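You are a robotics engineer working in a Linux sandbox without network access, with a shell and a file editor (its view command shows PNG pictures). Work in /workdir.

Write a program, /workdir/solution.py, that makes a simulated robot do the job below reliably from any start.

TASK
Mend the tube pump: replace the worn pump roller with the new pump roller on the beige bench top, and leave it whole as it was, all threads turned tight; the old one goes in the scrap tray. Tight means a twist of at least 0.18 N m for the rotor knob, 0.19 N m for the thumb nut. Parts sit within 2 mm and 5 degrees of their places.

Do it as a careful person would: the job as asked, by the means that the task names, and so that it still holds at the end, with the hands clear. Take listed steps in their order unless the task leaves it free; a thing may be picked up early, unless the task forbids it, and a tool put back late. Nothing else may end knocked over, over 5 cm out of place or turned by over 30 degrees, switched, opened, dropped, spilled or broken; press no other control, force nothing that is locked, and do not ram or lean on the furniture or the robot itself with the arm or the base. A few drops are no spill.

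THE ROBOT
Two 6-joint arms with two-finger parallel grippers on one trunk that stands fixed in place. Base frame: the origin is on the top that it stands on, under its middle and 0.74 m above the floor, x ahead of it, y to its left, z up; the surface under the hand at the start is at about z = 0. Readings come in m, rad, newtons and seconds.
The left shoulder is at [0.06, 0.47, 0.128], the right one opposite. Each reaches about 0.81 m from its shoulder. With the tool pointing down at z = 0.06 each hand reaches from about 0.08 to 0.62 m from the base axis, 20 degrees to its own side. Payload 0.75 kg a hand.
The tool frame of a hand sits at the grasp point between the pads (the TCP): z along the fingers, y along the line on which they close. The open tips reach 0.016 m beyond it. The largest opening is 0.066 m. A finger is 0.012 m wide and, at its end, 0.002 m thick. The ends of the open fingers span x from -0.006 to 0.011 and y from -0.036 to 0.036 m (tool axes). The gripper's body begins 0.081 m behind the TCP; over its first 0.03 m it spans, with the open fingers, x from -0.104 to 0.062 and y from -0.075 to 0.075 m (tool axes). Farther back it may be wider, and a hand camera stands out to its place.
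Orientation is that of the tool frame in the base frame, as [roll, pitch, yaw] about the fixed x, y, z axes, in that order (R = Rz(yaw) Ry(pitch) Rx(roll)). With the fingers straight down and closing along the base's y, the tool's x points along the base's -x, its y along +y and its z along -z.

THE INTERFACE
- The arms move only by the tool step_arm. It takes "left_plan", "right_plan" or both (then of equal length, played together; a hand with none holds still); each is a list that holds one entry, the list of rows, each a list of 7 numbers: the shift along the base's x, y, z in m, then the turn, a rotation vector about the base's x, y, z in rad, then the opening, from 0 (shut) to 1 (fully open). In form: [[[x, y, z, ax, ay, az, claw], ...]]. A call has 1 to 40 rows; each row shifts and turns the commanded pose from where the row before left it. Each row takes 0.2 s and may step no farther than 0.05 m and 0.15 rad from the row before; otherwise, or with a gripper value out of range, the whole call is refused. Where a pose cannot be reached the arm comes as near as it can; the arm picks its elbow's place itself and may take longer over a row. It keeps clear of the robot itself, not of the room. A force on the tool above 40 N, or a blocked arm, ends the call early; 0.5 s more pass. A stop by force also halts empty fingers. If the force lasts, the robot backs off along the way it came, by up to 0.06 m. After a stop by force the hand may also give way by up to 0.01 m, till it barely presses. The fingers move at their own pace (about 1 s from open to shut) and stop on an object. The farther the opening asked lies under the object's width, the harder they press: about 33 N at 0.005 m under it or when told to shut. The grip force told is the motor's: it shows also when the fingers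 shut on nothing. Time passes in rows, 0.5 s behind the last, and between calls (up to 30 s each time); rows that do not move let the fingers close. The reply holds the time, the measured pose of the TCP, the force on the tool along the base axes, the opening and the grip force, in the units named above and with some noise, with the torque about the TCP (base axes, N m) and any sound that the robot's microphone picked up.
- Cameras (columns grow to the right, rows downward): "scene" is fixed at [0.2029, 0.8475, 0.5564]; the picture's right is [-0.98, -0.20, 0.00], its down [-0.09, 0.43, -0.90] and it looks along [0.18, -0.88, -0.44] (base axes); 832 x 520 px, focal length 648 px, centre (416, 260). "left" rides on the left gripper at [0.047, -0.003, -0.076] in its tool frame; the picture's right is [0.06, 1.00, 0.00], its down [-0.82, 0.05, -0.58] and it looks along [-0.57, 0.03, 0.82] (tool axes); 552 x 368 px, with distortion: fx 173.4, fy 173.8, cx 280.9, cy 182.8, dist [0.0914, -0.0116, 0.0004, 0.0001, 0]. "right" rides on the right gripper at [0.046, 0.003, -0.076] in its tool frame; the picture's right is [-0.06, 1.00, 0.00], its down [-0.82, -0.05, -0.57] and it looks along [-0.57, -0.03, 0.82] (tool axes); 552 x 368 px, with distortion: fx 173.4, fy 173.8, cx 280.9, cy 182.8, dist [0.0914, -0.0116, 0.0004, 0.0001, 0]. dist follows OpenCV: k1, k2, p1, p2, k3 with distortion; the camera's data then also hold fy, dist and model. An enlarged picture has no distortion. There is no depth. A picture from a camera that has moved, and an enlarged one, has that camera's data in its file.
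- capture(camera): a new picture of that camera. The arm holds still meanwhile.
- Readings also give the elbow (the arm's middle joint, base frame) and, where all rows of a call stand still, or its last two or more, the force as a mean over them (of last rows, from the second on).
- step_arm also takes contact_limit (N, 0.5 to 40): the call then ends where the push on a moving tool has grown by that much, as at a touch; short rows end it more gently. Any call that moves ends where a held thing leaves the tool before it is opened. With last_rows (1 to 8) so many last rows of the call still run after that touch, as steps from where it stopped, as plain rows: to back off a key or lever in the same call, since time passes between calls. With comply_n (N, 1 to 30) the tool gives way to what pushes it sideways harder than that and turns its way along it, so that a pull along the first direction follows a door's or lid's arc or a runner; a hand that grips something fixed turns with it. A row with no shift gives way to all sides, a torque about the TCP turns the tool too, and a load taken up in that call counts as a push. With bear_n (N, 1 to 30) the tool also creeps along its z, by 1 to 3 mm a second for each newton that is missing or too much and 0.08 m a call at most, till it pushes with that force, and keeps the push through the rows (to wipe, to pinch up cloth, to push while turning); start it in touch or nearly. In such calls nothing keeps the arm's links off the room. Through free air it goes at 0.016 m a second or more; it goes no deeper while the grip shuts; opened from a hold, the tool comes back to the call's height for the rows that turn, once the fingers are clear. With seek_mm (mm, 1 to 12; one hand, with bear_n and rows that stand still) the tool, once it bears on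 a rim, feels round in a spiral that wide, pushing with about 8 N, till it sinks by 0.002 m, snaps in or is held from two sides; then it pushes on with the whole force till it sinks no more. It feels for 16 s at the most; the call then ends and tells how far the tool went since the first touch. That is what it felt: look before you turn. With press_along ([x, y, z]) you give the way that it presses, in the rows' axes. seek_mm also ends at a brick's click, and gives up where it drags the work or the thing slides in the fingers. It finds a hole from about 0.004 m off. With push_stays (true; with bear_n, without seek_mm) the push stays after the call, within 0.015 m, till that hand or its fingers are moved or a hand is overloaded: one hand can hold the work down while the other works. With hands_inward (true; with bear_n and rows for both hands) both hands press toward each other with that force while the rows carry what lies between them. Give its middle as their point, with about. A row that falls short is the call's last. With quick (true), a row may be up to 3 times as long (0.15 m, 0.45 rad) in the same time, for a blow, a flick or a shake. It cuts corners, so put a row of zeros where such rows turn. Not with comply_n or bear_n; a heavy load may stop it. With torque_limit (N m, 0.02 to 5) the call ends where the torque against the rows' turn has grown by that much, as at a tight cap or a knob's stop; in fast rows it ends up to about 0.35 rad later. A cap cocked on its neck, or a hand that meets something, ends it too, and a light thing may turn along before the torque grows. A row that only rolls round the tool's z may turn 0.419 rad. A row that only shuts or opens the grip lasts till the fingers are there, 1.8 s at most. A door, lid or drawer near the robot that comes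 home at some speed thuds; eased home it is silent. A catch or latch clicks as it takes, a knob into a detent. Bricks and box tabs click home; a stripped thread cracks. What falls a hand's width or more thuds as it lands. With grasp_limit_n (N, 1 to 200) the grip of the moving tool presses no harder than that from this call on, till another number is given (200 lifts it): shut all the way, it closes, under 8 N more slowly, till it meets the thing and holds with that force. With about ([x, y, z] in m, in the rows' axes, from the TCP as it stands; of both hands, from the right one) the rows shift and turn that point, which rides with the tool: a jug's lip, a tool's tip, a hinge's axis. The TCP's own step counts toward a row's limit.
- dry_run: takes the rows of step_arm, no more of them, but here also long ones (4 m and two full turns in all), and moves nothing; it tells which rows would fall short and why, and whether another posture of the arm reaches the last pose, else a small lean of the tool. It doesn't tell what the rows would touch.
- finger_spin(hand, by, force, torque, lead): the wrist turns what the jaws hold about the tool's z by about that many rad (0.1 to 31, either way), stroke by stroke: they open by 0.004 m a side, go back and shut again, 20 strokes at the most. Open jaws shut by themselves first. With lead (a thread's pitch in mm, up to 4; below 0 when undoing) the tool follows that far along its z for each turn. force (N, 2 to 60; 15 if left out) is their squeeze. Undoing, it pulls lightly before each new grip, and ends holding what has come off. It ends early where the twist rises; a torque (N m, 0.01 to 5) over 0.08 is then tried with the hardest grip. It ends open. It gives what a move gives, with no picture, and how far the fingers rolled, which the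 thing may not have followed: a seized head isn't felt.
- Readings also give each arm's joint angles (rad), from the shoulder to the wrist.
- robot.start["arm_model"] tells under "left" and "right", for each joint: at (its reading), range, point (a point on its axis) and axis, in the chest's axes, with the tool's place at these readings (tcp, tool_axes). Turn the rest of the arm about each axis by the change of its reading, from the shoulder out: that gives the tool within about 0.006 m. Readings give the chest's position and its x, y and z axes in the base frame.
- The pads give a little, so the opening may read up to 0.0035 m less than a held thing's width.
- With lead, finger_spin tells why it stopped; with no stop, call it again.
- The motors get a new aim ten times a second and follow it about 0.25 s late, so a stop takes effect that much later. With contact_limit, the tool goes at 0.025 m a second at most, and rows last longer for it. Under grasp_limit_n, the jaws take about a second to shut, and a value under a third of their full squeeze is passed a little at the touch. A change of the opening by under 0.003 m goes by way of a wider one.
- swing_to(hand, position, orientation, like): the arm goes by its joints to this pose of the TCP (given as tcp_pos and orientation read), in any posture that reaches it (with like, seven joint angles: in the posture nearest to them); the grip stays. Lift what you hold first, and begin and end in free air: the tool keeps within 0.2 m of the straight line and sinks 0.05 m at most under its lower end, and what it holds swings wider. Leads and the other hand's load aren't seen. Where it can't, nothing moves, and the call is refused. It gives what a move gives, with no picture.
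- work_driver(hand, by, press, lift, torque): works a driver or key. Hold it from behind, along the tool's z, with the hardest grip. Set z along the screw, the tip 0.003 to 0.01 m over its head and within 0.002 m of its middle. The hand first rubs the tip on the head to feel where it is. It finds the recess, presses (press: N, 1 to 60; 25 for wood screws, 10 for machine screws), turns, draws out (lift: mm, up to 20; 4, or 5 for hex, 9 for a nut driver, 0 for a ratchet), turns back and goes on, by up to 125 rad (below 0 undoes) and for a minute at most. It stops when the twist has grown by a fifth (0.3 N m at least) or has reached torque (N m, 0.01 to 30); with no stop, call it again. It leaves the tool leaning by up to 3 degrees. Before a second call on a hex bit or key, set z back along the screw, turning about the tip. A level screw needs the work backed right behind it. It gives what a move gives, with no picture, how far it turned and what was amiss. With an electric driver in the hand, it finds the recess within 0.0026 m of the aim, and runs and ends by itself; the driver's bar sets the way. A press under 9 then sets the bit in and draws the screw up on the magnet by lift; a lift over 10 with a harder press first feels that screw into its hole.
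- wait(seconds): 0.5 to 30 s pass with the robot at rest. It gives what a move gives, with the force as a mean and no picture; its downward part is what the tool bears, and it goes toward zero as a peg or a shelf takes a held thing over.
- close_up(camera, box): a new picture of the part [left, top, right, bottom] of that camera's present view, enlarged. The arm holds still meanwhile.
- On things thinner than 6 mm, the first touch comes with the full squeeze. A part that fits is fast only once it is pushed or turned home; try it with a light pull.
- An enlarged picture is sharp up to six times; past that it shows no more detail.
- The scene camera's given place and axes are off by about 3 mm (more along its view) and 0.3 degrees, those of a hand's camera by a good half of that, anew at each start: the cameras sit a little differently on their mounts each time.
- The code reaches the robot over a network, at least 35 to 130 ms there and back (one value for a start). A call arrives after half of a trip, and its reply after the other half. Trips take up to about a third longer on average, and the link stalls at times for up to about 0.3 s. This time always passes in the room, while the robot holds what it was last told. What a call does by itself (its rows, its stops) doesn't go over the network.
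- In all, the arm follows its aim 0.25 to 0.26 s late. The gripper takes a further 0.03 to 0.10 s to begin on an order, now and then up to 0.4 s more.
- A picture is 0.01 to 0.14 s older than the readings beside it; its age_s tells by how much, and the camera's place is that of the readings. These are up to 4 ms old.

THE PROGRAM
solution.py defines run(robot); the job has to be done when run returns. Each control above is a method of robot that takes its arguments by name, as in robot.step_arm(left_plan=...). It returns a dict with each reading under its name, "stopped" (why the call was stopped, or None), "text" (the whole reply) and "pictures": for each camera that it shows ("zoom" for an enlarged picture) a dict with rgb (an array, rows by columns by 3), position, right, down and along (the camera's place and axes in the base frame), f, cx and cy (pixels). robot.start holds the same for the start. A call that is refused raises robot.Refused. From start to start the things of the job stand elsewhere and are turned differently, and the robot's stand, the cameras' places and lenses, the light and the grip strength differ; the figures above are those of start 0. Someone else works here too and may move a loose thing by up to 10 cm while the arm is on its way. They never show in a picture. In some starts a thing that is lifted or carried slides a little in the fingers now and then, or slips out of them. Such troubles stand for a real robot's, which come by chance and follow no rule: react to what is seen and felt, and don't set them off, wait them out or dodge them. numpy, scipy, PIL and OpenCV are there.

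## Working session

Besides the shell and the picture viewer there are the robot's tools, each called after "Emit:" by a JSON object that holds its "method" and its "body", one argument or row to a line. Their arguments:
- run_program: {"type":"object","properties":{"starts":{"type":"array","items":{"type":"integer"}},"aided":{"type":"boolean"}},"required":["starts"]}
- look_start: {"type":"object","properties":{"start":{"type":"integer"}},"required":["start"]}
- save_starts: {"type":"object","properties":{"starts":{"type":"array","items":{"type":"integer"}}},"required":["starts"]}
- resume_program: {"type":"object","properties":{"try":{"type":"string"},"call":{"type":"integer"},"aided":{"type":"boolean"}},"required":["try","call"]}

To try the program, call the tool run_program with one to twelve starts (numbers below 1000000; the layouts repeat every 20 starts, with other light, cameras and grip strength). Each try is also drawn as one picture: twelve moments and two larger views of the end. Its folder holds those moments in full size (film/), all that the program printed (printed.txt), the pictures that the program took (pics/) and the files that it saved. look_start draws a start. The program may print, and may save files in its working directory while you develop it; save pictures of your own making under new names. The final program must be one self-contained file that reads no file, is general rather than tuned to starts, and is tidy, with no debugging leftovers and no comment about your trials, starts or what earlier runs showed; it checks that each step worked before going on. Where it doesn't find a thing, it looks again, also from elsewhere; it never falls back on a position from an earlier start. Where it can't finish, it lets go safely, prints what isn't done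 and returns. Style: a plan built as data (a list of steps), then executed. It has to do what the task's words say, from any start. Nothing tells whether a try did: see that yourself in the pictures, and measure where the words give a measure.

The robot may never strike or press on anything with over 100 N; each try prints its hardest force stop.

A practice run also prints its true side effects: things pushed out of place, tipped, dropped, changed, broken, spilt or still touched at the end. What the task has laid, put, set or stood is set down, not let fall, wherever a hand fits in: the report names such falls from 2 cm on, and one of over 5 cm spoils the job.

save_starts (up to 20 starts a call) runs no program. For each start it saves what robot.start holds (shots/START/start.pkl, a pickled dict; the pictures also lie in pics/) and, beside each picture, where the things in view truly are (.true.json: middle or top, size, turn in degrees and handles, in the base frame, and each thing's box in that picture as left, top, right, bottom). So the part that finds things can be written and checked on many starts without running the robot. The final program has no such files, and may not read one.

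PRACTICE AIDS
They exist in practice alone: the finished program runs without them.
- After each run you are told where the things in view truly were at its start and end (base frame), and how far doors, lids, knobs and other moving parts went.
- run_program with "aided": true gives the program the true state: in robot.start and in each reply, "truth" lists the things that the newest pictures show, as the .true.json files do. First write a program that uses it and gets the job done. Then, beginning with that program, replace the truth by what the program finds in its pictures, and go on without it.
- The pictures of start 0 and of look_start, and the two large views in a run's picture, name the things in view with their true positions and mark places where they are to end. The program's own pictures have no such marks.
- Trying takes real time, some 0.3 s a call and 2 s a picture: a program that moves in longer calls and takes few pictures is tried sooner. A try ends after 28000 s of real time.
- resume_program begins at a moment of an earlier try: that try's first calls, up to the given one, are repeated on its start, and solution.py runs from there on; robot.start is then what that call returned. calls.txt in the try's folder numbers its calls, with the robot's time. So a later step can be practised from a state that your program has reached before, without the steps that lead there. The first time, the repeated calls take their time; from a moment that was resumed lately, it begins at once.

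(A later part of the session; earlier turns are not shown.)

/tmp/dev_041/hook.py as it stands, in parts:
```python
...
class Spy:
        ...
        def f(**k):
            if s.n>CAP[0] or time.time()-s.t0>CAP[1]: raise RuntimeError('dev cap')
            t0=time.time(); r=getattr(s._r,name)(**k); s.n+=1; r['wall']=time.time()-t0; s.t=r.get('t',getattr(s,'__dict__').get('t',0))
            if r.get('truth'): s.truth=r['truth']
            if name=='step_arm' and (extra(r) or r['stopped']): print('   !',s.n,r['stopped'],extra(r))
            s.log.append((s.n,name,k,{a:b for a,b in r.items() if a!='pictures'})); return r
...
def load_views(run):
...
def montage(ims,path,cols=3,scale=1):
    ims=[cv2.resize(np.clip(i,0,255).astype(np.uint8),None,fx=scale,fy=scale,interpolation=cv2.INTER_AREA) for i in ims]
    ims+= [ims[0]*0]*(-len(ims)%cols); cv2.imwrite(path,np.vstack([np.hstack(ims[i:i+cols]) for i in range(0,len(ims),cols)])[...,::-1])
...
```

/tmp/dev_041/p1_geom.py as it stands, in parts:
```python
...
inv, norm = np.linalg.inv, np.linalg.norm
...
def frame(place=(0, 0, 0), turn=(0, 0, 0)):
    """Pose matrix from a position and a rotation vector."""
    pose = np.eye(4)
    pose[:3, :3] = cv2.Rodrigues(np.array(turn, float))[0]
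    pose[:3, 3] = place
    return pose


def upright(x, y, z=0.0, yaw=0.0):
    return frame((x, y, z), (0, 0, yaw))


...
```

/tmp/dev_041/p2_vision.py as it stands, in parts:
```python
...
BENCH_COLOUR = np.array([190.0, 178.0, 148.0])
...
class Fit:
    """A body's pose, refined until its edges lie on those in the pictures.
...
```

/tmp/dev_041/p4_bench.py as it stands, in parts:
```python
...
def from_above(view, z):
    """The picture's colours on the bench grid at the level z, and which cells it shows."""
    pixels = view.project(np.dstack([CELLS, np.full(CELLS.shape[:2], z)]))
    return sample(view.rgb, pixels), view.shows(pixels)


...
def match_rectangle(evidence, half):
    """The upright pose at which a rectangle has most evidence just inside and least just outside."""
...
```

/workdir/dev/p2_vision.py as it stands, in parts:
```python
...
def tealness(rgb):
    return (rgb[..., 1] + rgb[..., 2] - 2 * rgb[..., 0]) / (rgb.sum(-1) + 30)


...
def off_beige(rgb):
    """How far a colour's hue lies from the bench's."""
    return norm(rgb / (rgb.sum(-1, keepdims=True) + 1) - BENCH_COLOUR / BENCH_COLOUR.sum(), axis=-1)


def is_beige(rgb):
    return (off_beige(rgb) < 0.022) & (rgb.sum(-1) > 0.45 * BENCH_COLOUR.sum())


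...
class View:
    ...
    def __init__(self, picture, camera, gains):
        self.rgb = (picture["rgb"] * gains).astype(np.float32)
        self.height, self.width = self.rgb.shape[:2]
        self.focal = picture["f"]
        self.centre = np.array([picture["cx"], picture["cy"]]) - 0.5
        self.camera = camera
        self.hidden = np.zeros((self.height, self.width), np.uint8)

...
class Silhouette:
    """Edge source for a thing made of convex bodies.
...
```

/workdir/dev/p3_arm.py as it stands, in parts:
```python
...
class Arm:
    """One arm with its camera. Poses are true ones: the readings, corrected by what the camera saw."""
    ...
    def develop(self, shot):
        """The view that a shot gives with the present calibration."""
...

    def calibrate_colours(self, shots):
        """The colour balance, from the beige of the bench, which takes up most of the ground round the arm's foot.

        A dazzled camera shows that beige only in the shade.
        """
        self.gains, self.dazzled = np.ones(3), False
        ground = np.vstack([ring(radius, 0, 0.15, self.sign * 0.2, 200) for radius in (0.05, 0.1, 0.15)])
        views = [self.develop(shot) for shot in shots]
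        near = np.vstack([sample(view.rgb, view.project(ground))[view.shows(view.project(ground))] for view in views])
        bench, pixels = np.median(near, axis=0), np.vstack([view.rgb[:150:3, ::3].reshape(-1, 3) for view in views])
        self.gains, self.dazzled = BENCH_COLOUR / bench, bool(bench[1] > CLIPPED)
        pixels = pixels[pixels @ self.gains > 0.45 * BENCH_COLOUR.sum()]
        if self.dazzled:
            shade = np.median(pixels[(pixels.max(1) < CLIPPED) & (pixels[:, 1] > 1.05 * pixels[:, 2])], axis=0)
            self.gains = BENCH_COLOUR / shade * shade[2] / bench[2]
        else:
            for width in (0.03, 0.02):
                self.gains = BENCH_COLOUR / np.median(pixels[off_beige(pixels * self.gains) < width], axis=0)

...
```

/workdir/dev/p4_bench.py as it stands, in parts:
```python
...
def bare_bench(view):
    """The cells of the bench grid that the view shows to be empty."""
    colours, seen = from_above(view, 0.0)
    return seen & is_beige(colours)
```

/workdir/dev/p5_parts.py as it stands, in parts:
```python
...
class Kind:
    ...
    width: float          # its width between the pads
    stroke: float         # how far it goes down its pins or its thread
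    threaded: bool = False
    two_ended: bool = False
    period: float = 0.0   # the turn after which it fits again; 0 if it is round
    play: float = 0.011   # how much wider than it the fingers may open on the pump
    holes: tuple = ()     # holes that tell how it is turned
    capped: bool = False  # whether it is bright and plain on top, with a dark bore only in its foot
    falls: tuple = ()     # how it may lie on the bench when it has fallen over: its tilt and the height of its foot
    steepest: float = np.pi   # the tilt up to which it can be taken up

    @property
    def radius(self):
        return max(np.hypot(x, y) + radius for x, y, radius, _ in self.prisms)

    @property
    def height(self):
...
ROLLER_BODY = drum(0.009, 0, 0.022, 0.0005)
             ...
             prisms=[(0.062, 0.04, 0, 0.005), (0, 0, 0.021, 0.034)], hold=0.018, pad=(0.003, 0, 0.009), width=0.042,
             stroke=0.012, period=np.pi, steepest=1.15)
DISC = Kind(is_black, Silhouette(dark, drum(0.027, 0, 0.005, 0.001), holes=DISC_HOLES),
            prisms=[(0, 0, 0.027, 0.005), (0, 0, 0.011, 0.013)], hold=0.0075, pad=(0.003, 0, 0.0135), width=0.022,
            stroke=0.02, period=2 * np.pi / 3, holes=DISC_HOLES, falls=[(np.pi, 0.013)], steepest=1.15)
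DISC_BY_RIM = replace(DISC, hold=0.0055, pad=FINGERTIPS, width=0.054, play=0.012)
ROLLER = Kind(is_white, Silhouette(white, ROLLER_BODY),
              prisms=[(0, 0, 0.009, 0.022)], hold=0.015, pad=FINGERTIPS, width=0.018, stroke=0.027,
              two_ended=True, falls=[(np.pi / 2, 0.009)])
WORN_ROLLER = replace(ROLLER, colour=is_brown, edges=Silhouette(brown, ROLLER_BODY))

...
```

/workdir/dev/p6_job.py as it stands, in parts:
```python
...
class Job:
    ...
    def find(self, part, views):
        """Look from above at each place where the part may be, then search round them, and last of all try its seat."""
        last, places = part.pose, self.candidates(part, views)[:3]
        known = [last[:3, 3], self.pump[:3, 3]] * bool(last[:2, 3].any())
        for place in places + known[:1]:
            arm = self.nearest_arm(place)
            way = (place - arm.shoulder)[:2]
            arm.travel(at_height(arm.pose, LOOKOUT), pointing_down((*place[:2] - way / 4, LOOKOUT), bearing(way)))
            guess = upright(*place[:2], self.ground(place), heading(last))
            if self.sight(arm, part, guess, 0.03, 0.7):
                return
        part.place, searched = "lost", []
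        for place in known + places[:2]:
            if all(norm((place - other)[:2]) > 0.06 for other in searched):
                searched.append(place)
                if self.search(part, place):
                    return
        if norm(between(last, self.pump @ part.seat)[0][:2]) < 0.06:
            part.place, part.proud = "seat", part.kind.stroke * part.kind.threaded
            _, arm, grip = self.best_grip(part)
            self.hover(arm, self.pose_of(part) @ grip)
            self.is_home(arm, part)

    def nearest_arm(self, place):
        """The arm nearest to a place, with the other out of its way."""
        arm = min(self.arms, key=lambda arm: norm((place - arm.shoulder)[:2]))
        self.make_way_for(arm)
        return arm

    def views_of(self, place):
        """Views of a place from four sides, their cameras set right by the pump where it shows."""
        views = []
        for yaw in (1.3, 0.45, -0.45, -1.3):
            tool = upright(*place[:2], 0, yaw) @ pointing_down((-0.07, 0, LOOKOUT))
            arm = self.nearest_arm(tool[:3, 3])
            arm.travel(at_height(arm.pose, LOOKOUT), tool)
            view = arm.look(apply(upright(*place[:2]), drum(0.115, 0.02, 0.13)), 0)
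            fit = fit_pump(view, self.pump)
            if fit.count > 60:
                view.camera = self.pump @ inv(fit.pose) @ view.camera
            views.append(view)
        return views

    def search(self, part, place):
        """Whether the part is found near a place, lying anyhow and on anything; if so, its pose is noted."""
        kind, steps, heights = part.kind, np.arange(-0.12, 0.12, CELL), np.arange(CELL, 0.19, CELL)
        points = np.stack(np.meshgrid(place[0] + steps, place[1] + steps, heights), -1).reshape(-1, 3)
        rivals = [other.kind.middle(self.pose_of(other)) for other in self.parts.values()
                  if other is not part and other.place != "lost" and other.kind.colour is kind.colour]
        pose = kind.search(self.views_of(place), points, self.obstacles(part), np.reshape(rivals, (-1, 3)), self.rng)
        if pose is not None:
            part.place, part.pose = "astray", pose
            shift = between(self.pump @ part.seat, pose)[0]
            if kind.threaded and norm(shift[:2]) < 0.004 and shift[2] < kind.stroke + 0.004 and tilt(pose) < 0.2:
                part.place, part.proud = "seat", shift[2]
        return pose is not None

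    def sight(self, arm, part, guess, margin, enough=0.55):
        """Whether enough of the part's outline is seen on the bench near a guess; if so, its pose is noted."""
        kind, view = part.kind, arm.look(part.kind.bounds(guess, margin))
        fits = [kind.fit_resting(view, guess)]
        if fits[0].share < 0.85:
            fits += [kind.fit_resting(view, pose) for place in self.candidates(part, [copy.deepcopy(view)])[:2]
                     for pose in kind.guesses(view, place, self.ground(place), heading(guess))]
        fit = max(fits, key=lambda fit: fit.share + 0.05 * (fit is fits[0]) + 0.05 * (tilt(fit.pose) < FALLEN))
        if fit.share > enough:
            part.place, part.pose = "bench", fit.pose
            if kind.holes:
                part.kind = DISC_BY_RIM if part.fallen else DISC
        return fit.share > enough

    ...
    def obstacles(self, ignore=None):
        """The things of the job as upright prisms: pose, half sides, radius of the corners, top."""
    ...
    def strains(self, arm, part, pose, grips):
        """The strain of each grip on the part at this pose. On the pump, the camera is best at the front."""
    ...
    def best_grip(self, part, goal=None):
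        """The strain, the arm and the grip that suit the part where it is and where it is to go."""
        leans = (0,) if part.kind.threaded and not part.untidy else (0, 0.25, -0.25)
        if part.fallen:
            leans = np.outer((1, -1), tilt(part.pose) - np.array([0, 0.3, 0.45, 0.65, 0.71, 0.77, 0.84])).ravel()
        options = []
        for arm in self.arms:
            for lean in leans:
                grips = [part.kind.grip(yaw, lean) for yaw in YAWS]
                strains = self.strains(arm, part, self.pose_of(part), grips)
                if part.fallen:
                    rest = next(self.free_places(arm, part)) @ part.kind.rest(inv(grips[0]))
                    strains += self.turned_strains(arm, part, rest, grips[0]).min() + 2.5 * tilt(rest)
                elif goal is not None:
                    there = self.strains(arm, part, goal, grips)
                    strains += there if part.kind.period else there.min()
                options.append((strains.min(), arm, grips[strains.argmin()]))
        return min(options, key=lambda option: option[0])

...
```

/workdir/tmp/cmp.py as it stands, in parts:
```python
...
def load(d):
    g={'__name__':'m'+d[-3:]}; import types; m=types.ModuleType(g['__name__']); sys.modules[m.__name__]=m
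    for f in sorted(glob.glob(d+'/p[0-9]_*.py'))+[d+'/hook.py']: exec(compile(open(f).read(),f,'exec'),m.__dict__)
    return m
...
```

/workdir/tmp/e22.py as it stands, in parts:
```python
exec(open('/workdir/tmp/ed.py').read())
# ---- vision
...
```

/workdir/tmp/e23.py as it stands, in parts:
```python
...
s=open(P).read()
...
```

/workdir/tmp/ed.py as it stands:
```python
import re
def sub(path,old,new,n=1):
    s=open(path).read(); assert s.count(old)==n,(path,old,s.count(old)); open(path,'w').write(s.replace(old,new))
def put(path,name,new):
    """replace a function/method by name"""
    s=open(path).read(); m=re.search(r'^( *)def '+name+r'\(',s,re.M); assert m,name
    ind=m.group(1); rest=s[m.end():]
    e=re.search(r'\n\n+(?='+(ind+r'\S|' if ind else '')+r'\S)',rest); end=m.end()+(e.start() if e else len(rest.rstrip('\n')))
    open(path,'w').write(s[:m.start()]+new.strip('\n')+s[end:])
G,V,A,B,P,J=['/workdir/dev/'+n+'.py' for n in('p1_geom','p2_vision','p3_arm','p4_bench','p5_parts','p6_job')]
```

```bash
cd /workdir; cat tmp/z6.py; echo ------; cat tmp/z5.py; echo ------; cat dev/lib.py; echo -----; cat dev/hook.py; cat dev/build.sh; ls runs | tail -15; ls runs/041_start409 runs/041_start409/pics | head -80
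```

```text
exec(open('/workdir/dev/lib.py').read())
class R: pass
ims=[]
for run,side,sv,cl in (('409','left',(6,7,8,9),(10,11)),('437','right',(1,2,3,4),(12,13))):
    vs=load_views('runs/041_start'+run); r=R(); r.start=pickle.load(open(f'shots/{run}/start.pkl','rb')); arm=Arm(r,dict(r.start),side); arm.mount=vs[sv[0]].mount
    arm.calibrate_colours([vs[i].shot for i in sv]); print(run,arm.gains,arm.dazzled)
    for i in sv+cl:
        v=arm.develop(vs[i].shot); m,f=find_pump(v); print(i,round(m,2),[x.count for x in f],round(find_tray(v)[0],2),'beige',is_beige(v.rgb[:150]).mean().round(2))
        if i in (sv[2],)+cl: ims.append(v.rgb)
v=arm.develop(vs[42].shot); print(is_beige(v.rgb[:150]).mean())
montage(ims,'tmp/a.png',3,.9)
------
exec(open('/workdir/dev/lib.py').read())
import sys,collections
def restored(rgb, clipped):
    red, green, blue = np.moveaxis(rgb, -1, 0)
    green = np.where(clipped[..., 1], np.maximum(green, 1.2 * blue), green)
    red = np.where(clipped[..., 0], np.maximum(red, 0.89 * green ** 2 / (blue + 1)), red)
    return np.dstack([red, green, blue]).astype(np.float32)
def kind_of(line):
    for k,v in (('nut',NUT),('knob',KNOB),('guard',GUARD),('disc',DISC),('worn',WORN_ROLLER),('new roller',ROLLER)):
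        if k in line: return k,v
def cases(run):
    vs=load_views(run); L=open(run+'/trace.txt').read().split('\n'); cur=''; seen=set()
    for j,l in enumerate(L):
        if l.startswith('====='): cur=l
        m=re.match(r'\s+v(\d+) (fit_pump|fit_resting|fit_held|is_home) ',l)
        if m and (m[1],m[2]) not in seen:
            seen.add((m[1],m[2])); v=vs[int(m[1])]; F=[f for f in v.fits if f[0]==m[2]]
            k=kind_of(cur) if m[2]!='fit_pump' else ('pump',None)
            if k is None: k=kind_of(next(x for x in L[j:] if 'sight(' in x))
            yield int(m[1]),v,m[2],k,F[0][1]
def do(v,who,k,g):
    if who=='fit_pump': return fit_pump(v,g)
    if who=='fit_resting': return k.fit_resting(v,g)
    if who=='fit_held': return k.fit_held(v,g)
    return Fit([v], k.edges, g, [0.002, 0.002, 0.004, 0.01, 0.01, 0], (8, 5, 3, 2))
if __name__=='__main__':
    R=collections.defaultdict(list)
    for run in sys.argv[1:]:
        for i,v,who,(name,k),g in cases('runs/041_start'+run):
            if who=='fit_pump' and i%4: continue
            base=v.rgb.copy(); f0=do(v,who,k,g); row=[f0.count if k is None else f0.share]; err=[]
            for level in (1.55,1.8,2.1):
                raw=np.clip(base*level,0,255); gain=148/min(148*level,255)
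                v.rgb=restored(np.float32(raw*gain),raw>=250); f=do(v,who,k,g); row.append(f.count if k is None else f.share); err.append(norm(apply(f.pose,UP*.01)-apply(f0.pose,UP*.01))*1000)
            v.rgb=base; R[who,name].append(row+err)
    for key,r in sorted(R.items()):
        r=np.array(r); print(key,len(r),'med',np.median(r[:,:4],0).round(2),'min',r[:,:4].min(0).round(2),'err med',np.median(r[:,4:],0).round(1),'max',r[:,4:].max(0).round(1))
------
import glob
for f in sorted(glob.glob('/workdir/dev/p[0-9]_*.py'))+['/workdir/dev/hook.py']: exec(compile(open(f).read(),f,'exec'))
-----

# ======== dev only ========
import pickle, os, time
np.set_printoptions(suppress=True, linewidth=200, precision=4)
CAP=[1500,8000]
class Spy:
    def __init__(s, robot, n=0): s._r=robot; s.start=robot.start; s.Refused=robot.Refused; s.n=n; s.log=[]; s.truth=robot.start.get('truth'); s.t0=time.time()
    def __getattr__(s, name):
        def f(**k):
            if s.n>CAP[0] or time.time()-s.t0>CAP[1]: raise RuntimeError('dev cap')
            t0=time.time(); r=getattr(s._r,name)(**k); s.n+=1; r['wall']=time.time()-t0; s.t=r.get('t',getattr(s,'__dict__').get('t',0))
            if r.get('truth'): s.truth=r['truth']
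            if name=='step_arm' and (extra(r) or r['stopped']): print('   !',s.n,r['stopped'],extra(r))
            s.log.append((s.n,name,k,{a:b for a,b in r.items() if a!='pictures'})); return r
        return f
def mm(v): return np.round(np.array(v)*1000,1).tolist()
def dg(v): return np.round(np.degrees(v),1).tolist()
def show(T): return f'{mm(T[:3,3])} tilt {dg(T[:2,2])} yaw {dg(heading(T))}'
def extra(r): return ' | '.join(l for l in r['text'].split('\n') if not l.startswith(('left_','right_','left joints allow','right joints allow','chest','t:','stops so far')))
def state(name,obj,robot):
    G=globals()
    class P(pickle.Pickler):
        def persistent_id(s,o):
            if o is robot: return 'robot'
            if isinstance(o,Kind): return next(k for k in G if G[k] is o)
            n=getattr(o,'__name__',None)
            if isinstance(n,str) and G.get(n) is o and getattr(o,'__module__','')==__name__: return n
    P(open(f'state_{name}.pkl','wb')).dump((robot.n,obj)); print('STATE',name,'call',robot.n)
def restore(path,robot):
    G=globals()
    class U(pickle.Unpickler):
        def persistent_load(s,i): return robot if i=='robot' else G[i]
    robot.n,obj=U(open(path,'rb')).load(); return obj
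VIEWS=[]; FITS=[]
_shoot=Arm.shoot
def _spy_shoot(self,*a,**k):
    shot=_shoot(self,*a,**k); v=self.develop(shot); shot[0]['index']=len(VIEWS)
    VIEWS.append(dict(side=self.side,camera=v.camera,tool=v.tool,read_pose=v.read_pose,joints=v.joints,gap=self.gap,gains=self.gains.copy(),f=v.focal,centre=v.centre,n=self.robot.n,truth=self.robot.truth,mount=self.mount,offsets=self.offsets.copy(),pic={a:b for a,b in shot[0].items() if a!='rgb'}))
    return shot
Arm.shoot=_spy_shoot
def overlay(v,source,pose,colour,im=None):
    if im is None: im=cv2.resize(np.clip(v.rgb,0,255).astype(np.uint8),None,fx=2,fy=2,interpolation=cv2.INTER_CUBIC)
    for pts,n,r in source(v,pose):
        for p in (v.project(pts) if len(pts) else []): cv2.circle(im,(int(p[0]*2+1),int(p[1]*2+1)),1,colour,-1)
    return im
def load_views(run):
    import glob
    out=[]
    for d,f in zip(pickle.load(open(run+'/views.pkl','rb')),sorted(glob.glob(run+'/pics/*_zoom.png'),key=lambda f:int(os.path.basename(f).split('_')[0]))):
        v=View(dict(rgb=cv2.imread(f)[...,::-1],f=d['f'],cx=d['centre'][0]+.5,cy=d['centre'][1]+.5),d['camera'],d['gains'])
        for k in d:
            if k not in('centre',): setattr(v,k,d[k])
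        for side in (-1,1): v.hide(apply(v.tool,(np.vstack([FINGER_TIP,FINGER_BACK])+(0,d['gap']/2,0))*(1,side,1)))
        v.file=f; v.shot=(dict(d.get('pic',{}),rgb=cv2.imread(f)[...,::-1]),d['joints'],d['gap']); out.append(v)
    return out
def montage(ims,path,cols=3,scale=1):
    ims=[cv2.resize(np.clip(i,0,255).astype(np.uint8),None,fx=scale,fy=scale,interpolation=cv2.INTER_AREA) for i in ims]
    ims+= [ims[0]*0]*(-len(ims)%cols); cv2.imwrite(path,np.vstack([np.hstack(ims[i:i+cols]) for i in range(0,len(ims),cols)])[...,::-1])
TRUE={'left nut':'thumb nut','right nut':'thumb nut','guard':'pump guard','knob':'rotor knob','disc':'rotor disc','worn roller':'worn pump roller','new roller':'pump roller'}
ROBOT=[None]; DEPTH=[0]
def brief(x):
    if isinstance(x,Part): return x.name
    if isinstance(x,Arm): return x.side
    if isinstance(x,np.ndarray): return show(x) if x.shape==(4,4) else str(x)
    if isinstance(x,np.floating): return f'{x:.4f}'
    if isinstance(x,tuple): return ' '.join(brief(i) for i in x)
    if isinstance(x,list): return '..'
    if isinstance(x,float): return f'{x:.4f}'
    return str(x)
def trace(cls,name):
    f=getattr(cls,name)
    def g(self,*a,**k):
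        r=ROBOT[0]; n=r.n if r else 0; out='?'
        try:
            out=f(self,*a,**k); return out
        except Exception as e: out=f'RAISED {type(e).__name__} {e}'; raise
        finally:
            arm=self if isinstance(self,Arm) else next((x for x in a if isinstance(x,Arm)),None)
            if r: print(f'[{n}-{r.n} t{r.__dict__.get("t",0):.0f}] {name}({" ".join(brief(x) for x in a if isinstance(x,(Part,Arm,str)))})',brief(out) if out is not None else '',*([f'F{arm.force.round(0).tolist()} gap {arm.gap*1000:.1f}'] if arm else []))
    setattr(cls,name,g)
_fit=Fit.__init__
def _spy_fit(self,views,source,pose,*a,**k):
    _fit(self,views,source,pose,*a,**k)
    import sys; who=sys._getframe(1).f_code.co_name
    if ROBOT[0] and who not in('find_pump','<listcomp>','<genexpr>') and VIEWS:
        d=inv(pose)@self.pose; i=len(VIEWS)-1; VIEWS[-1].setdefault('fits',[]).append((who,pose,self.pose))
        print(f'      v{i} {who} {self.share:.2f}/{self.count} moved {mm(d[:3,3]+d[:3,2]*.11*(who=="fit_pump")-UP*.11*(who=="fit_pump"))} {dg(between(np.eye(4),d)[1])}')
Fit.__init__=_spy_fit

import builtins,traceback
def dev_run(robot,body):
    robot=Spy(robot); ROBOT[0]=robot; out=open('trace.txt','w',buffering=1)
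    globals()['print']=lambda *a,**k: builtins.print(*a,**k,file=out)
    try: body(robot)
    except Exception: t=traceback.format_exc(); out.write(t); builtins.print(t[-400:])
    finally: pickle.dump(robot.log,open('log.pkl','wb')); pickle.dump(VIEWS,open('views.pkl','wb'))
# usage: build.sh [statefile stepindex]
cd /workdir; cat dev/p[0-9]_*.py dev/hook.py dev/x3.py > solution.py
if [ -n "$1" ]; then R="execute(robot,restore('$1',robot),PLAN[$2:$3])"; else R="_run(robot)"; fi
python3 - "$R" <<'P'
import sys,ast
s=open('/workdir/solution.py').read().replace('    RESUME','    '+sys.argv[1]); ast.parse(s); open('/workdir/solution.py','w').write(s)
P
date
034_start349
034_start350
034_start358
041_start342
041_start409
041_start431
041_start437
041_start443
041_start452
041_start455
041_start460
041_start467
041_start480
041_start489
041_start501
runs/041_start409:
calls.txt
film
film.png
log.pkl
pics
printed.txt
solution.py
trace.txt
views.pkl

runs/041_start409/pics:
000_left.json
000_left.png
000_right.json
000_right.png
000_scene.json
000_scene.png
004_zoom.json
004_zoom.png
006_zoom.json
006_zoom.png
008_zoom.json
008_zoom.png
011_zoom.json
011_zoom.png
013_zoom.json
013_zoom.png
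016_zoom.json
016_zoom.png
019_zoom.json
019_zoom.png
021_zoom.json
021_zoom.png
023_zoom.json
023_zoom.png
025_zoom.json
025_zoom.png
028_zoom.json
028_zoom.png
030_zoom.json
030_zoom.png
034_zoom.json
034_zoom.png
037_zoom.json
037_zoom.png
042_zoom.json
042_zoom.png
044_zoom.json
044_zoom.png
046_zoom.json
046_zoom.png
049_zoom.json
049_zoom.png
051_zoom.json
051_zoom.png
054_zoom.json
054_zoom.png
057_zoom.json
057_zoom.png
059_zoom.json
059_zoom.png
061_zoom.json
061_zoom.png
063_zoom.json
063_zoom.png
066_zoom.json
066_zoom.png
068_zoom.json
068_zoom.png
072_zoom.json
072_zoom.png
075_zoom.json
075_zoom.png
080_zoom.json
080_zoom.png
082_zoom.json
082_zoom.png
084_zoom.json
084_zoom.png
```

```bash
cd /workdir; cat > tmp/z7.py <<'E'
exec(open('/workdir/dev/lib.py').read())
vs=load_views('runs/041_start409')
print([(i,v.side) for i,v in enumerate(vs[:16])])
ims=[vs[i].shot[0]['rgb'] for i in (3,8,10,11,12,13)]
montage(ims,'tmp/a.png',3,.9)
for i in (8,10,11):
    p=vs[i].shot[0]['rgb'].reshape(-1,3).astype(float)
    print(i,[np.percentile(p[:,c],[5,25,50,75,95]).tolist() for c in range(3)])
E
python3 tmp/z7.py
```

```text
[(0, 'right'), (1, 'right'), (2, 'right'), (3, 'right'), (4, 'right'), (5, 'left'), (6, 'left'), (7, 'left'), (8, 'left'), (9, 'left'), (10, 'left'), (11, 'left'), (12, 'right'), (13, 'right'), (14, 'right'), (15, 'right')]
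8 [[69.0, 91.0, 254.0, 255.0, 255.0], [62.0, 82.0, 254.0, 255.0, 255.0], [54.0, 72.0, 251.0, 255.0, 255.0]]
10 [[84.0, 167.0, 254.0, 255.0, 255.0], [75.0, 174.0, 253.0, 255.0, 255.0], [63.0, 157.0, 232.0, 254.0, 255.0]]
11 [[77.0, 165.0, 254.0, 255.0, 255.0], [68.0, 143.0, 253.0, 255.0, 255.0], [58.0, 127.0, 230.0, 254.0, 255.0]]
```

View /workdir/tmp/a.png

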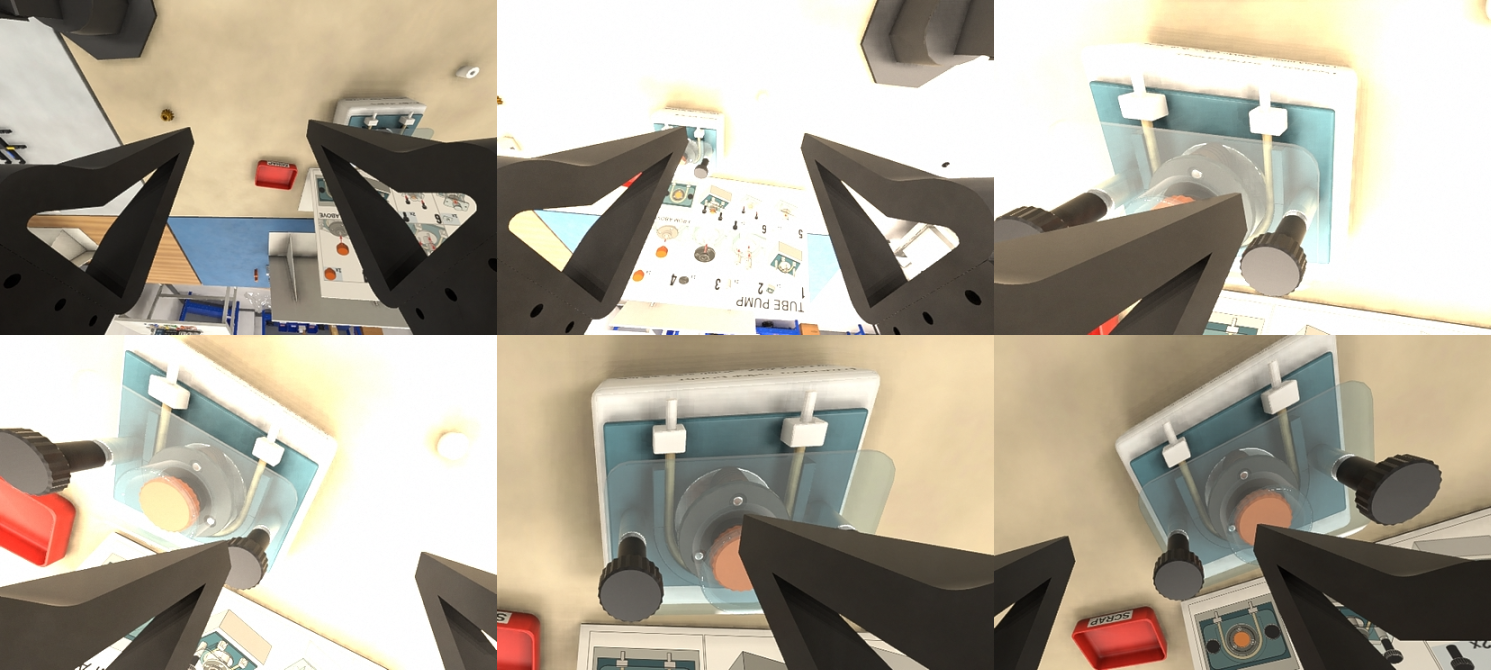

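```bash
cd /workdir; cat > tmp/z8.py <<'E'
exec(open('/workdir/dev/lib.py').read())
class R: pass
def find_pump2(view,t):
    colours, seen = from_above(view, 0.072)
    blue = (colours[..., 2] - colours[..., 1]) / (colours.sum(-1) + 30) > 0.07
    teal = np.clip(tealness(colours) / t - 1.0, 0, 1) * ~blue
    match, middle = match_rectangle((teal - 0.5) * seen, (0.064, 0.048))
    fits = [Fit([view], pump_edges, middle @ upright(0, 0, 0, yaw) @ frame((0, 0.002, 0)),
                [0.01] * 3 + [0.05] * 3, (12, 10, 6, 4, 3, 2), 22) for yaw in (0, np.pi)]
    return match, fits
for run,side,sv,cl in (('409','left',(6,7,8,9),(10,11)),('437','right',(1,2,3,4),(12,13))):
    vs=load_views('runs/041_start'+run)
    px=np.vstack([vs[i].shot[0]['rgb'][:150:3,::3].reshape(-1,3) for i in sv]).astype(float)
    for lo,hi,r in ((130,250,1.05),(130,250,1.12),(150,250,1.15)):
        m=(px.max(1)<hi)&(px.min(1)>lo)&(px[:,1]>r*px[:,2]); s=np.median(px[m],0); print(run,lo,r,m.sum(),s,(BENCH_COLOUR/s*s[2]/255).round(3))
    m=(px[:,1]<250)&(px[:,1]>200)&(px[:,0]>=250); print('red clipped',m.sum(),np.median(px[m],0))
    m=(px[:,0]<250)&(px[:,0]>225); print('just under',m.sum(),np.median(px[m],0),np.percentile(px[m,2]/px[m,0],[10,25,50,75]))
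E
python3 tmp/z8.py
```

```text
409 130 1.05 1879 [180. 172. 153.] [0.633 0.621 0.58 ]
409 130 1.12 468 [231. 205. 164.] [0.529 0.558 0.58 ]
409 150 1.15 259 [240. 211. 166.] [0.515 0.549 0.58 ]
red clipped 555 [255. 239. 182.]
just under 453 [241. 215. 176.] [0.2609 0.661  0.7355 0.8394]
437 130 1.05 4659 [233. 222. 196.] [0.627 0.616 0.58 ]
437 130 1.12 4054 [235. 221. 195.] [0.618 0.616 0.58 ]
437 150 1.15 483 [208. 194. 168.] [0.602 0.604 0.58 ]
red clipped 5622 [255. 244. 215.]
just under 3355 [241. 229. 202.] [0.8204 0.8277 0.8333 0.8392]
```

```bash
cd /workdir; cat > tmp/e1.py <<'E'
exec(open('/workdir/tmp/ed.py').read())
sub(A,'''        bench, pixels = np.median(near, axis=0), np.vstack([view.rgb[:150:3, ::3].reshape(-1, 3) for view in views])
        self.gains, self.dazzled = BENCH_COLOUR / bench, bool(bench[1] > CLIPPED)
        pixels = pixels[pixels @ self.gains > 0.45 * BENCH_COLOUR.sum()]
        if self.dazzled:
            shade = np.median(pixels[(pixels.max(1) < CLIPPED) & (pixels[:, 1] > 1.05 * pixels[:, 2])], axis=0)
            self.gains = BENCH_COLOUR / shade * shade[2] / bench[2]
        else:
''','''        bench, pixels = np.median(near, axis=0), np.vstack([view.rgb[:150:3, ::3].reshape(-1, 3) for view in views])
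        self.gains, self.dazzled = BENCH_COLOUR / bench, bool(bench[1] > CLIPPED)
        pixels = pixels[pixels @ self.gains > 0.45 * BENCH_COLOUR.sum()]
        if self.dazzled:
            shade = np.median(pixels[(abs(pixels[:, 0] - 230) < 20) & (off_beige(pixels) < 0.045)], axis=0)
            self.gains = BENCH_COLOUR / shade * shade[2] / bench[2]
        else:
''')
E
python3 tmp/e1.py; cat > tmp/z9.py <<'E'
exec(open('/workdir/dev/lib.py').read())
import glob,multiprocessing as mp
class R: pass
def find_pump2(view,t):
    colours, seen = from_above(view, 0.072)
    blue = (colours[..., 2] - colours[..., 1]) / (colours.sum(-1) + 30) > 0.07
    teal = np.clip(tealness(colours) / t - 1.0, 0, 1) * ~blue
    match, middle = match_rectangle((teal - 0.5) * seen, (0.064, 0.048))
    fits = [Fit([view], pump_edges, middle @ upright(0, 0, 0, yaw) @ frame((0, 0.002, 0)),
                [0.01] * 3 + [0.05] * 3, (12, 10, 6, 4, 3, 2), 22) for yaw in (0, np.pi)]
    return match, fits
def one(run):
    vs=load_views(run); s=run.split('start')[1]; r=R(); r.start=pickle.load(open(f'shots/{s}/start.pkl','rb')); out=[]
    arms={}
    for side,sv in (('right',(1,2,3,4)),('left',(6,7,8,9))):
        arm=Arm(r,dict(r.start),side); arm.mount=vs[sv[0]].mount; arm.calibrate_colours([vs[i].shot for i in sv]); arms[side]=arm
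    out.append(f"{s} "+' '.join(f'{a.gains.round(2)}{"D"*a.dazzled}' for a in arms.values()))
    for t in (0.08,0.05,0.04):
        best=max((m*f.count,round(m,2),f.count,i) for i in (1,2,3,4,6,7,8,9) for m,fs in [find_pump2(arms[vs[i].side].develop(vs[i].shot),t)] for f in fs)
        out.append(f'   {t} best {best[1:]} close '+str([sorted(f.count for f in find_pump2(arms[vs[i].side].develop(vs[i].shot),t)[1])[::-1] for i in (10,11,12,13)]))
    return '\n'.join(out)
with mp.Pool(6) as p: print('\n'.join(p.map(one,[r for r in sorted(glob.glob('runs/041_start*')) if '342' not in r])))
E
nproc; python3 tmp/z9.py
```

```text
2
409 [0.85 0.89 0.91] [0.57 0.59 0.58]D
   0.08 best (np.float32(0.37), 82, 2) close [[192, 136], [177, 128], [196, 140], [178, 132]]
   0.05 best (np.float32(0.45), 82, 2) close [[192, 136], [177, 128], [196, 140], [178, 132]]
   0.04 best (np.float32(0.44), 82, 2) close [[192, 136], [177, 128], [196, 140], [178, 132]]
431 [1.11 1.13 1.1 ] [1.18 1.22 1.22]
   0.08 best (np.float32(0.58), 82, 7) close [[198, 139], [180, 131], [199, 140], [178, 131]]
   0.05 best (np.float32(0.85), 82, 7) close [[198, 138], [180, 131], [25, 15], [178, 131]]
   0.04 best (np.float32(0.88), 82, 7) close [[198, 138], [180, 131], [25, 15], [178, 131]]
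437 [0.71 0.7  0.66]D [0.97 0.98 0.95]
   0.08 best (np.float32(0.49), 64, 6) close [[200, 145], [178, 132], [198, 146], [181, 137]]
   0.05 best (np.float32(0.68), 64, 6) close [[200, 145], [178, 132], [198, 146], [181, 137]]
   0.04 best (np.float32(0.7), 64, 6) close [[200, 145], [178, 132], [198, 146], [181, 137]]
443 [1.07 1.08 1.07] [1.06 1.02 1.  ]
   0.08 best (np.float32(0.5), 73, 6) close [[207, 149], [174, 128], [214, 157], [175, 132]]
   0.05 best (np.float32(0.63), 73, 6) close [[207, 149], [174, 128], [214, 157], [175, 132]]
   0.04 best (np.float32(0.68), 73, 6) close [[207, 149], [174, 128], [214, 157], [176, 132]]
452 [1.01 1.05 1.06] [1.09 1.09 1.06]
   0.08 best (np.float32(0.52), 90, 7) close [[188, 131], [165, 120], [184, 132], [166, 122]]
   0.05 best (np.float32(0.74), 90, 7) close [[188, 131], [165, 120], [184, 132], [166, 122]]
   0.04 best (np.float32(0.78), 90, 7) close [[188, 131], [165, 120], [184, 132], [166, 122]]
455 [1.   1.07 1.13] [1.05 1.16 1.26]
   0.08 best (np.float32(0.4), 69, 7) close [[200, 143], [164, 127], [183, 134], [165, 127]]
   0.05 best (np.float32(0.6), 69, 7) close [[200, 143], [164, 127], [183, 134], [165, 127]]
   0.04 best (np.float32(0.63), 69, 7) close [[200, 143], [164, 127], [183, 134], [165, 127]]
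460 [0.89 0.94 0.97] [0.91 0.93 0.94]
   0.08 best (np.float32(0.43), 78, 7) close [[198, 141], [173, 127], [189, 135], [164, 117]]
   0.05 best (np.float32(0.66), 78, 7) close [[198, 141], [173, 127], [189, 135], [164, 117]]
   0.04 best (np.float32(0.7), 78, 7) close [[198, 141], [173, 127], [189, 135], [164, 117]]
467 [1.43 1.53 1.61] [1.02 1.04 1.03]
   0.08 best (np.float32(0.51), 84, 2) close [[199, 139], [178, 128], [187, 134], [182, 133]]
   0.05 best (np.float32(0.56), 84, 2) close [[199, 139], [178, 128], [187, 134], [182, 133]]
   0.04 best (np.float32(0.67), 72, 7) close [[199, 139], [178, 128], [187, 134], [182, 133]]
480 [0.83 0.84 0.82] [0.98 0.97 0.95]
   0.08 best (np.float32(0.54), 79, 2) close [[191, 135], [164, 124], [189, 132], [182, 135]]
   0.05 best (np.float32(0.67), 75, 7) close [[191, 135], [164, 124], [189, 132], [182, 135]]
   0.04 best (np.float32(0.7), 75, 7) close [[191, 135], [164, 124], [189, 132], [182, 135]]
489 [0.76 0.78 0.83] [0.95 0.97 1.02]
   0.08 best (np.float32(0.4), 77, 2) close [[197, 138], [172, 124], [194, 139], [175, 132]]
   0.05 best (np.float32(0.62), 70, 7) close [[197, 138], [172, 124], [194, 139], [175, 132]]
   0.04 best (np.float32(0.66), 70, 7) close [[197, 138], [172, 124], [194, 139], [175, 132]]
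501 [0.86 0.9  0.94] [0.89 0.91 0.94]
   0.08 best (np.float32(0.5), 93, 6) close [[194, 139], [183, 137], [216, 155], [175, 126]]
   0.05 best (np.float32(0.7), 93, 6) close [[194, 139], [183, 137], [216, 155], [18, 17]]
   0.04 best (np.float32(0.7), 93, 6) close [[194, 139], [183, 137], [216, 155], [18, 17]]
```

```bash
cd /workdir; cat > tmp/e2.py <<'E'
exec(open('/workdir/tmp/ed.py').read())
sub(V,'''        self.rgb = (picture["rgb"] * gains).astype(np.float32)
''','''        self.rgb, self.ceiling = (picture["rgb"] * gains).astype(np.float32), CLIPPED * gains
''')
sub(B,'''    """The cells of the bench grid that the view shows to be empty."""
    colours, seen = from_above(view, 0.0)
    return seen & is_beige(colours)''','''    """The cells of the bench grid that the view shows to be empty; a patch that is all glare shows nothing."""
    colours, seen = from_above(view, 0.0)
    return seen & is_beige(colours) & np.any(colours < view.ceiling, axis=-1)''')
sub(P,'''    falls: tuple = () ''','''    pale: bool = False    # whether it may be lost in the glare of a dazzled camera
    falls: tuple = () ''')
sub(P,'''stroke=0.012, period=np.pi, steepest=1.15)''','''stroke=0.012, period=np.pi, pale=True, steepest=1.15)''')
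sub(P,'''              two_ended=True, falls=[(np.pi / 2, 0.009)])
WORN_ROLLER = replace(ROLLER, colour=is_brown, edges=Silhouette(brown, ROLLER_BODY))''','''              two_ended=True, pale=True, falls=[(np.pi / 2, 0.009)])
WORN_ROLLER = replace(ROLLER, colour=is_brown, edges=Silhouette(brown, ROLLER_BODY), pale=False)''')
sub(A,'''    def calibrate_colours(self, shots):''','''    def blind_to(self, kind):
        return self.dazzled and kind.pale

    def calibrate_colours(self, shots):''')
sub(J,'''            arm = self.nearest_arm(place)
            way =''','''            arm = self.nearest_arm(place, part.kind)
            way =''')
sub(J,'''    def nearest_arm(self, place):
        """The arm nearest to a place, with the other out of its way."""
        arm = min(self.arms, key=lambda arm: norm((place - arm.shoulder)[:2]))''','''    def nearest_arm(self, place, kind):
        """The arm nearest to a place of those that can see a kind of part, with the other out of its way."""
        arm = min(self.arms, key=lambda arm: (arm.blind_to(kind), norm((place - arm.shoulder)[:2])))''')
sub(J,'''    def views_of(self, place):''','''    def views_of(self, place, kind):''')
sub(J,'''self.nearest_arm(tool[:3, 3])''','''self.nearest_arm(tool[:3, 3], kind)''')
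sub(J,'''        pose = kind.search(self.views_of(place), points, self.obstacles(part), np.reshape(rivals, (-1, 3)), self.rng)''','''        views = self.views_of(place, kind)
        pose = kind.search(views, points, self.obstacles(part), np.reshape(rivals, (-1, 3)), self.rng)''')
sub(J,'''        """Whether enough of the part's outline is seen on the bench near a guess; if so, its pose is noted."""''','''        """Whether enough of the part's outline is seen on the bench near a guess; if so, its pose is noted.

        A hand that is blind to it goes by what is known already.
        """''')
sub(J,'''                part.kind = DISC_BY_RIM if part.fallen else DISC
        return fit.share > enough''','''                part.kind = DISC_BY_RIM if part.fallen else DISC
        return fit.share > enough or arm.blind_to(kind)''')
sub(J,'''                options.append((strains.min(), arm, grips[strains.argmin()]))''','''                options.append((strains.min() + 3 * arm.blind_to(part.kind), arm, grips[strains.argmin()]))''')
E
python3 tmp/e2.py; sed -i 's/def do(v,who,k,g):/def do(v,who,k,g):/' tmp/z5.py; python3 tmp/z5.py 431 443 452 460 2>&1 | cut -c1-200; grep -n "sight\|find(\|Trouble" runs/041_start409/trace.txt | head; python3 - <<'E'
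import json,glob
for s in (409,437):
    d=json.load(open(glob.glob(f'/workdir/shots/{s}/pics/*scene*.true.json')[0]))
    print(s,[(t['name'],[round(x,2) for x in t.get('middle',t.get('top'))]) for t in (d if isinstance(d,list) else d['things']) if any(k in t['name'] for k in('pump roller','tray','drive'))])
E
```

```text
('fit_held', 'disc') 20 med [0.82 0.82 0.81 0.82] min [0.62 0.64 0.64 0.65] err med [0.  0.  0.1] max [0.1 1.3 1.3]
('fit_held', 'guard') 22 med [0.84 0.79 0.38 0.29] min [0.74 0.38 0.08 0.01] err med [0.2 1.  1.5] max [ 3.1 22.5 15.3]
('fit_held', 'knob') 20 med [0.66 0.65 0.65 0.68] min [0.6  0.6  0.58 0.6 ] err med [0.1 0.1 0.4] max [0.2 0.4 0.9]
('fit_held', 'new roller') 14 med [0.76 0.52 0.35 0.19] min [0.54 0.08 0.   0.  ] err med [0.2 0.5 1.4] max [ 1.7 14.5 15.8]
('fit_held', 'nut') 40 med [0.87 0.87 0.86 0.85] min [0.66 0.66 0.66 0.51] err med [0.  0.1 0.2] max [0.2 0.3 0.5]
('fit_held', 'worn') 8 med [0.98 0.98 0.96 0.95] min [0.93 0.93 0.94 0.85] err med [0.  0.1 0.1] max [0.6 0.5 0.6]
('fit_pump', 'pump') 79 med [176. 182. 183. 181.] min [113. 110. 105. 113.] err med [0.1 0.2 0.4] max [5.1 9.9 4.2]
('fit_resting', 'disc') 12 med [1. 1. 1. 1.] min [0.99 0.99 0.99 0.98] err med [0. 0. 0.] max [0.  0.  0.1]
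('fit_resting', 'guard') 12 med [0. 0. 0. 0.] min [0. 0. 0. 0.] err med [1.8 7.3 8.9] max [14.1 15.1 13. ]
('fit_resting', 'knob') 12 med [0.83 0.83 0.83 0.81] min [0.69 0.72 0.63 0.63] err med [0.9 1.  1.1] max [1.7 1.4 1.7]
('fit_resting', 'new roller') 12 med [0.98 0.96 0.78 0.31] min [0.84 0.   0.   0.  ] err med [0.3 0.6 0.5] max [ 1.1 11.7  1.9]
('fit_resting', 'nut') 24 med [0.9  0.89 0.89 0.87] min [0.7  0.7  0.66 0.63] err med [0.  0.  0.1] max [0.1 0.1 0.6]
('fit_resting', 'worn') 4 med [0.99 1.   0.98 0.61] min [0.84 0.75 0.61 0.56] err med [0.3 0.8 2.2] max [1.1 2.1 2.5]
('is_home', 'disc') 4 med [0.58 0.58 0.58 0.6 ] min [0.52 0.52 0.52 0.58] err med [0. 0. 0.] max [0.1 0.1 0.7]
('is_home', 'guard') 4 med [0.75 0.69 0.39 0.23] min [0.75 0.66 0.32 0.21] err med [0.1 0.8 2. ] max [0.2 2.  2. ]
('is_home', 'knob') 8 med [0.98 0.96 0.95 0.94] min [0.95 0.88 0.91 0.86] err med [0.4 1.1 1.6] max [0.8 2.5 2.4]
('is_home', 'new roller') 4 med [0.85 0.62 0.26 0.25] min [0.82 0.48 0.17 0.14] err med [0.2 1.1 2.1] max [0.5 2.4 2.9]
('is_home', 'nut') 16 med [0.94 0.93 0.94 0.96] min [0.81 0.84 0.84 0.87] err med [0.  0.  0.2] max [0.1 0.4 1.1]
4:[0-31 t38] look_round() RAISED Trouble the pump was not found
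5:Trouble: the pump was not found
10:[33-63 t78] look_round() RAISED Trouble the pump was not found
11:Trouble: the pump was not found
16:[65-95 t117] look_round() RAISED Trouble the pump was not found
17:Trouble: the pump was not found
22:[97-127 t156] look_round() RAISED Trouble the pump was not found
23:Trouble: the pump was not found
28:[129-159 t195] look_round() RAISED Trouble the pump was not found
29:Trouble: the pump was not foundTraceback (most recent call last):
  File "<stdin>", line 4, in <module>
TypeError: 'NoneType' object is not iterable
```

```bash
cd /workdir; sh dev/build.sh; awk 'length>120' dev/p[0-9]_*.py; python3 -m pyflakes solution.py 2>&1 | head -5; cat dev/x3.py
```

```text
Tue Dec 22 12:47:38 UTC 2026
python3.13: No module named pyflakes
for n in 'look_round find sight best_grip parking_spot comes_up unscrew lower touch_down pick set_down insert nip_up is_home stand_up free_hands true_up search close_in tip_over'.split(): trace(Job,n)
for n in ('anchor','rock'): trace(Arm,n) if n=='rock' else None
_turn=Job.turn
def _t(s,arm,part,angle,**k):
    r=_turn(s,arm,part,angle,**k); P=inv(s.pump@part.seat)@arm.pose
    print(f'    turn {arm.side} {angle:.2f} {r} turns {part.proud*1000:.2f} twist {arm.twist:.2f} at {mm(P[:3,3]-UP*part.kind.hold)} F{arm.force.round(0).tolist()} gap {arm.gap*1000:.1f}'); return r
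Job.turn=_t
_tu=Job.true_up
def _u(s,arm,part):
    m=arm.mount; _tu(s,arm,part); print('      mount moved',mm((arm.mount-m)[:3,3]))
Job.true_up=_u
_cl=Job.clutter_at
def _c(s,*a):
    r=_cl(s,*a); print('      clutter',len(r)); return r
Job.clutter_at=_c
_climb=climb
def climb(*a,**k):
    r=_climb(*a,**k); print('      climb',round(r[0],2),mm(r[1])); return r
_vo=Job.views_of
def _vo2(s,place):
    n=len(VIEWS); vs=_vo(s,place)
    for k,v in enumerate(vs): VIEWS[n+k]['camera']=v.camera; VIEWS[n+k]['search']=(place,s.pump.copy(),[(p.name,p.place,s.pose_of(p)) for p in s.parts.values()])
    return vs
Job.views_of=_vo2
_se=Job.search
def _se2(s,part,place):
    r=_se(s,part,place); p=s.pose_of(part); print('SEARCHED',part.name,'views',len(VIEWS),r,part.place,mm(apply(inv(s.pump),part.kind.middle(p))),dg(tilt(p))); return r
Job.search=_se2
def _wrap(verb):
    f=getattr(Job,verb)
    def g(s,*a):
        print('=====',verb,*a); r=f(s,*a); state(verb+'_'+'_'.join(a).replace(' ','_'),s,ROBOT[0]); return r
    setattr(Job,verb,g)
for v in 'look_round take_off scrap put_on tighten'.split(): _wrap(v)
_run=run
def summary():
    L=open('trace.txt').read().split('\n'); builtins.print('calls',ROBOT[0].n,'t',round(ROBOT[0].t),*[l[:110] for l in L if l.startswith(('Trouble','Not done','The pump'))][:8],sep=' | ')
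def body(robot):
    RESUME
def run(robot): dev_run(robot,body); summary()
```

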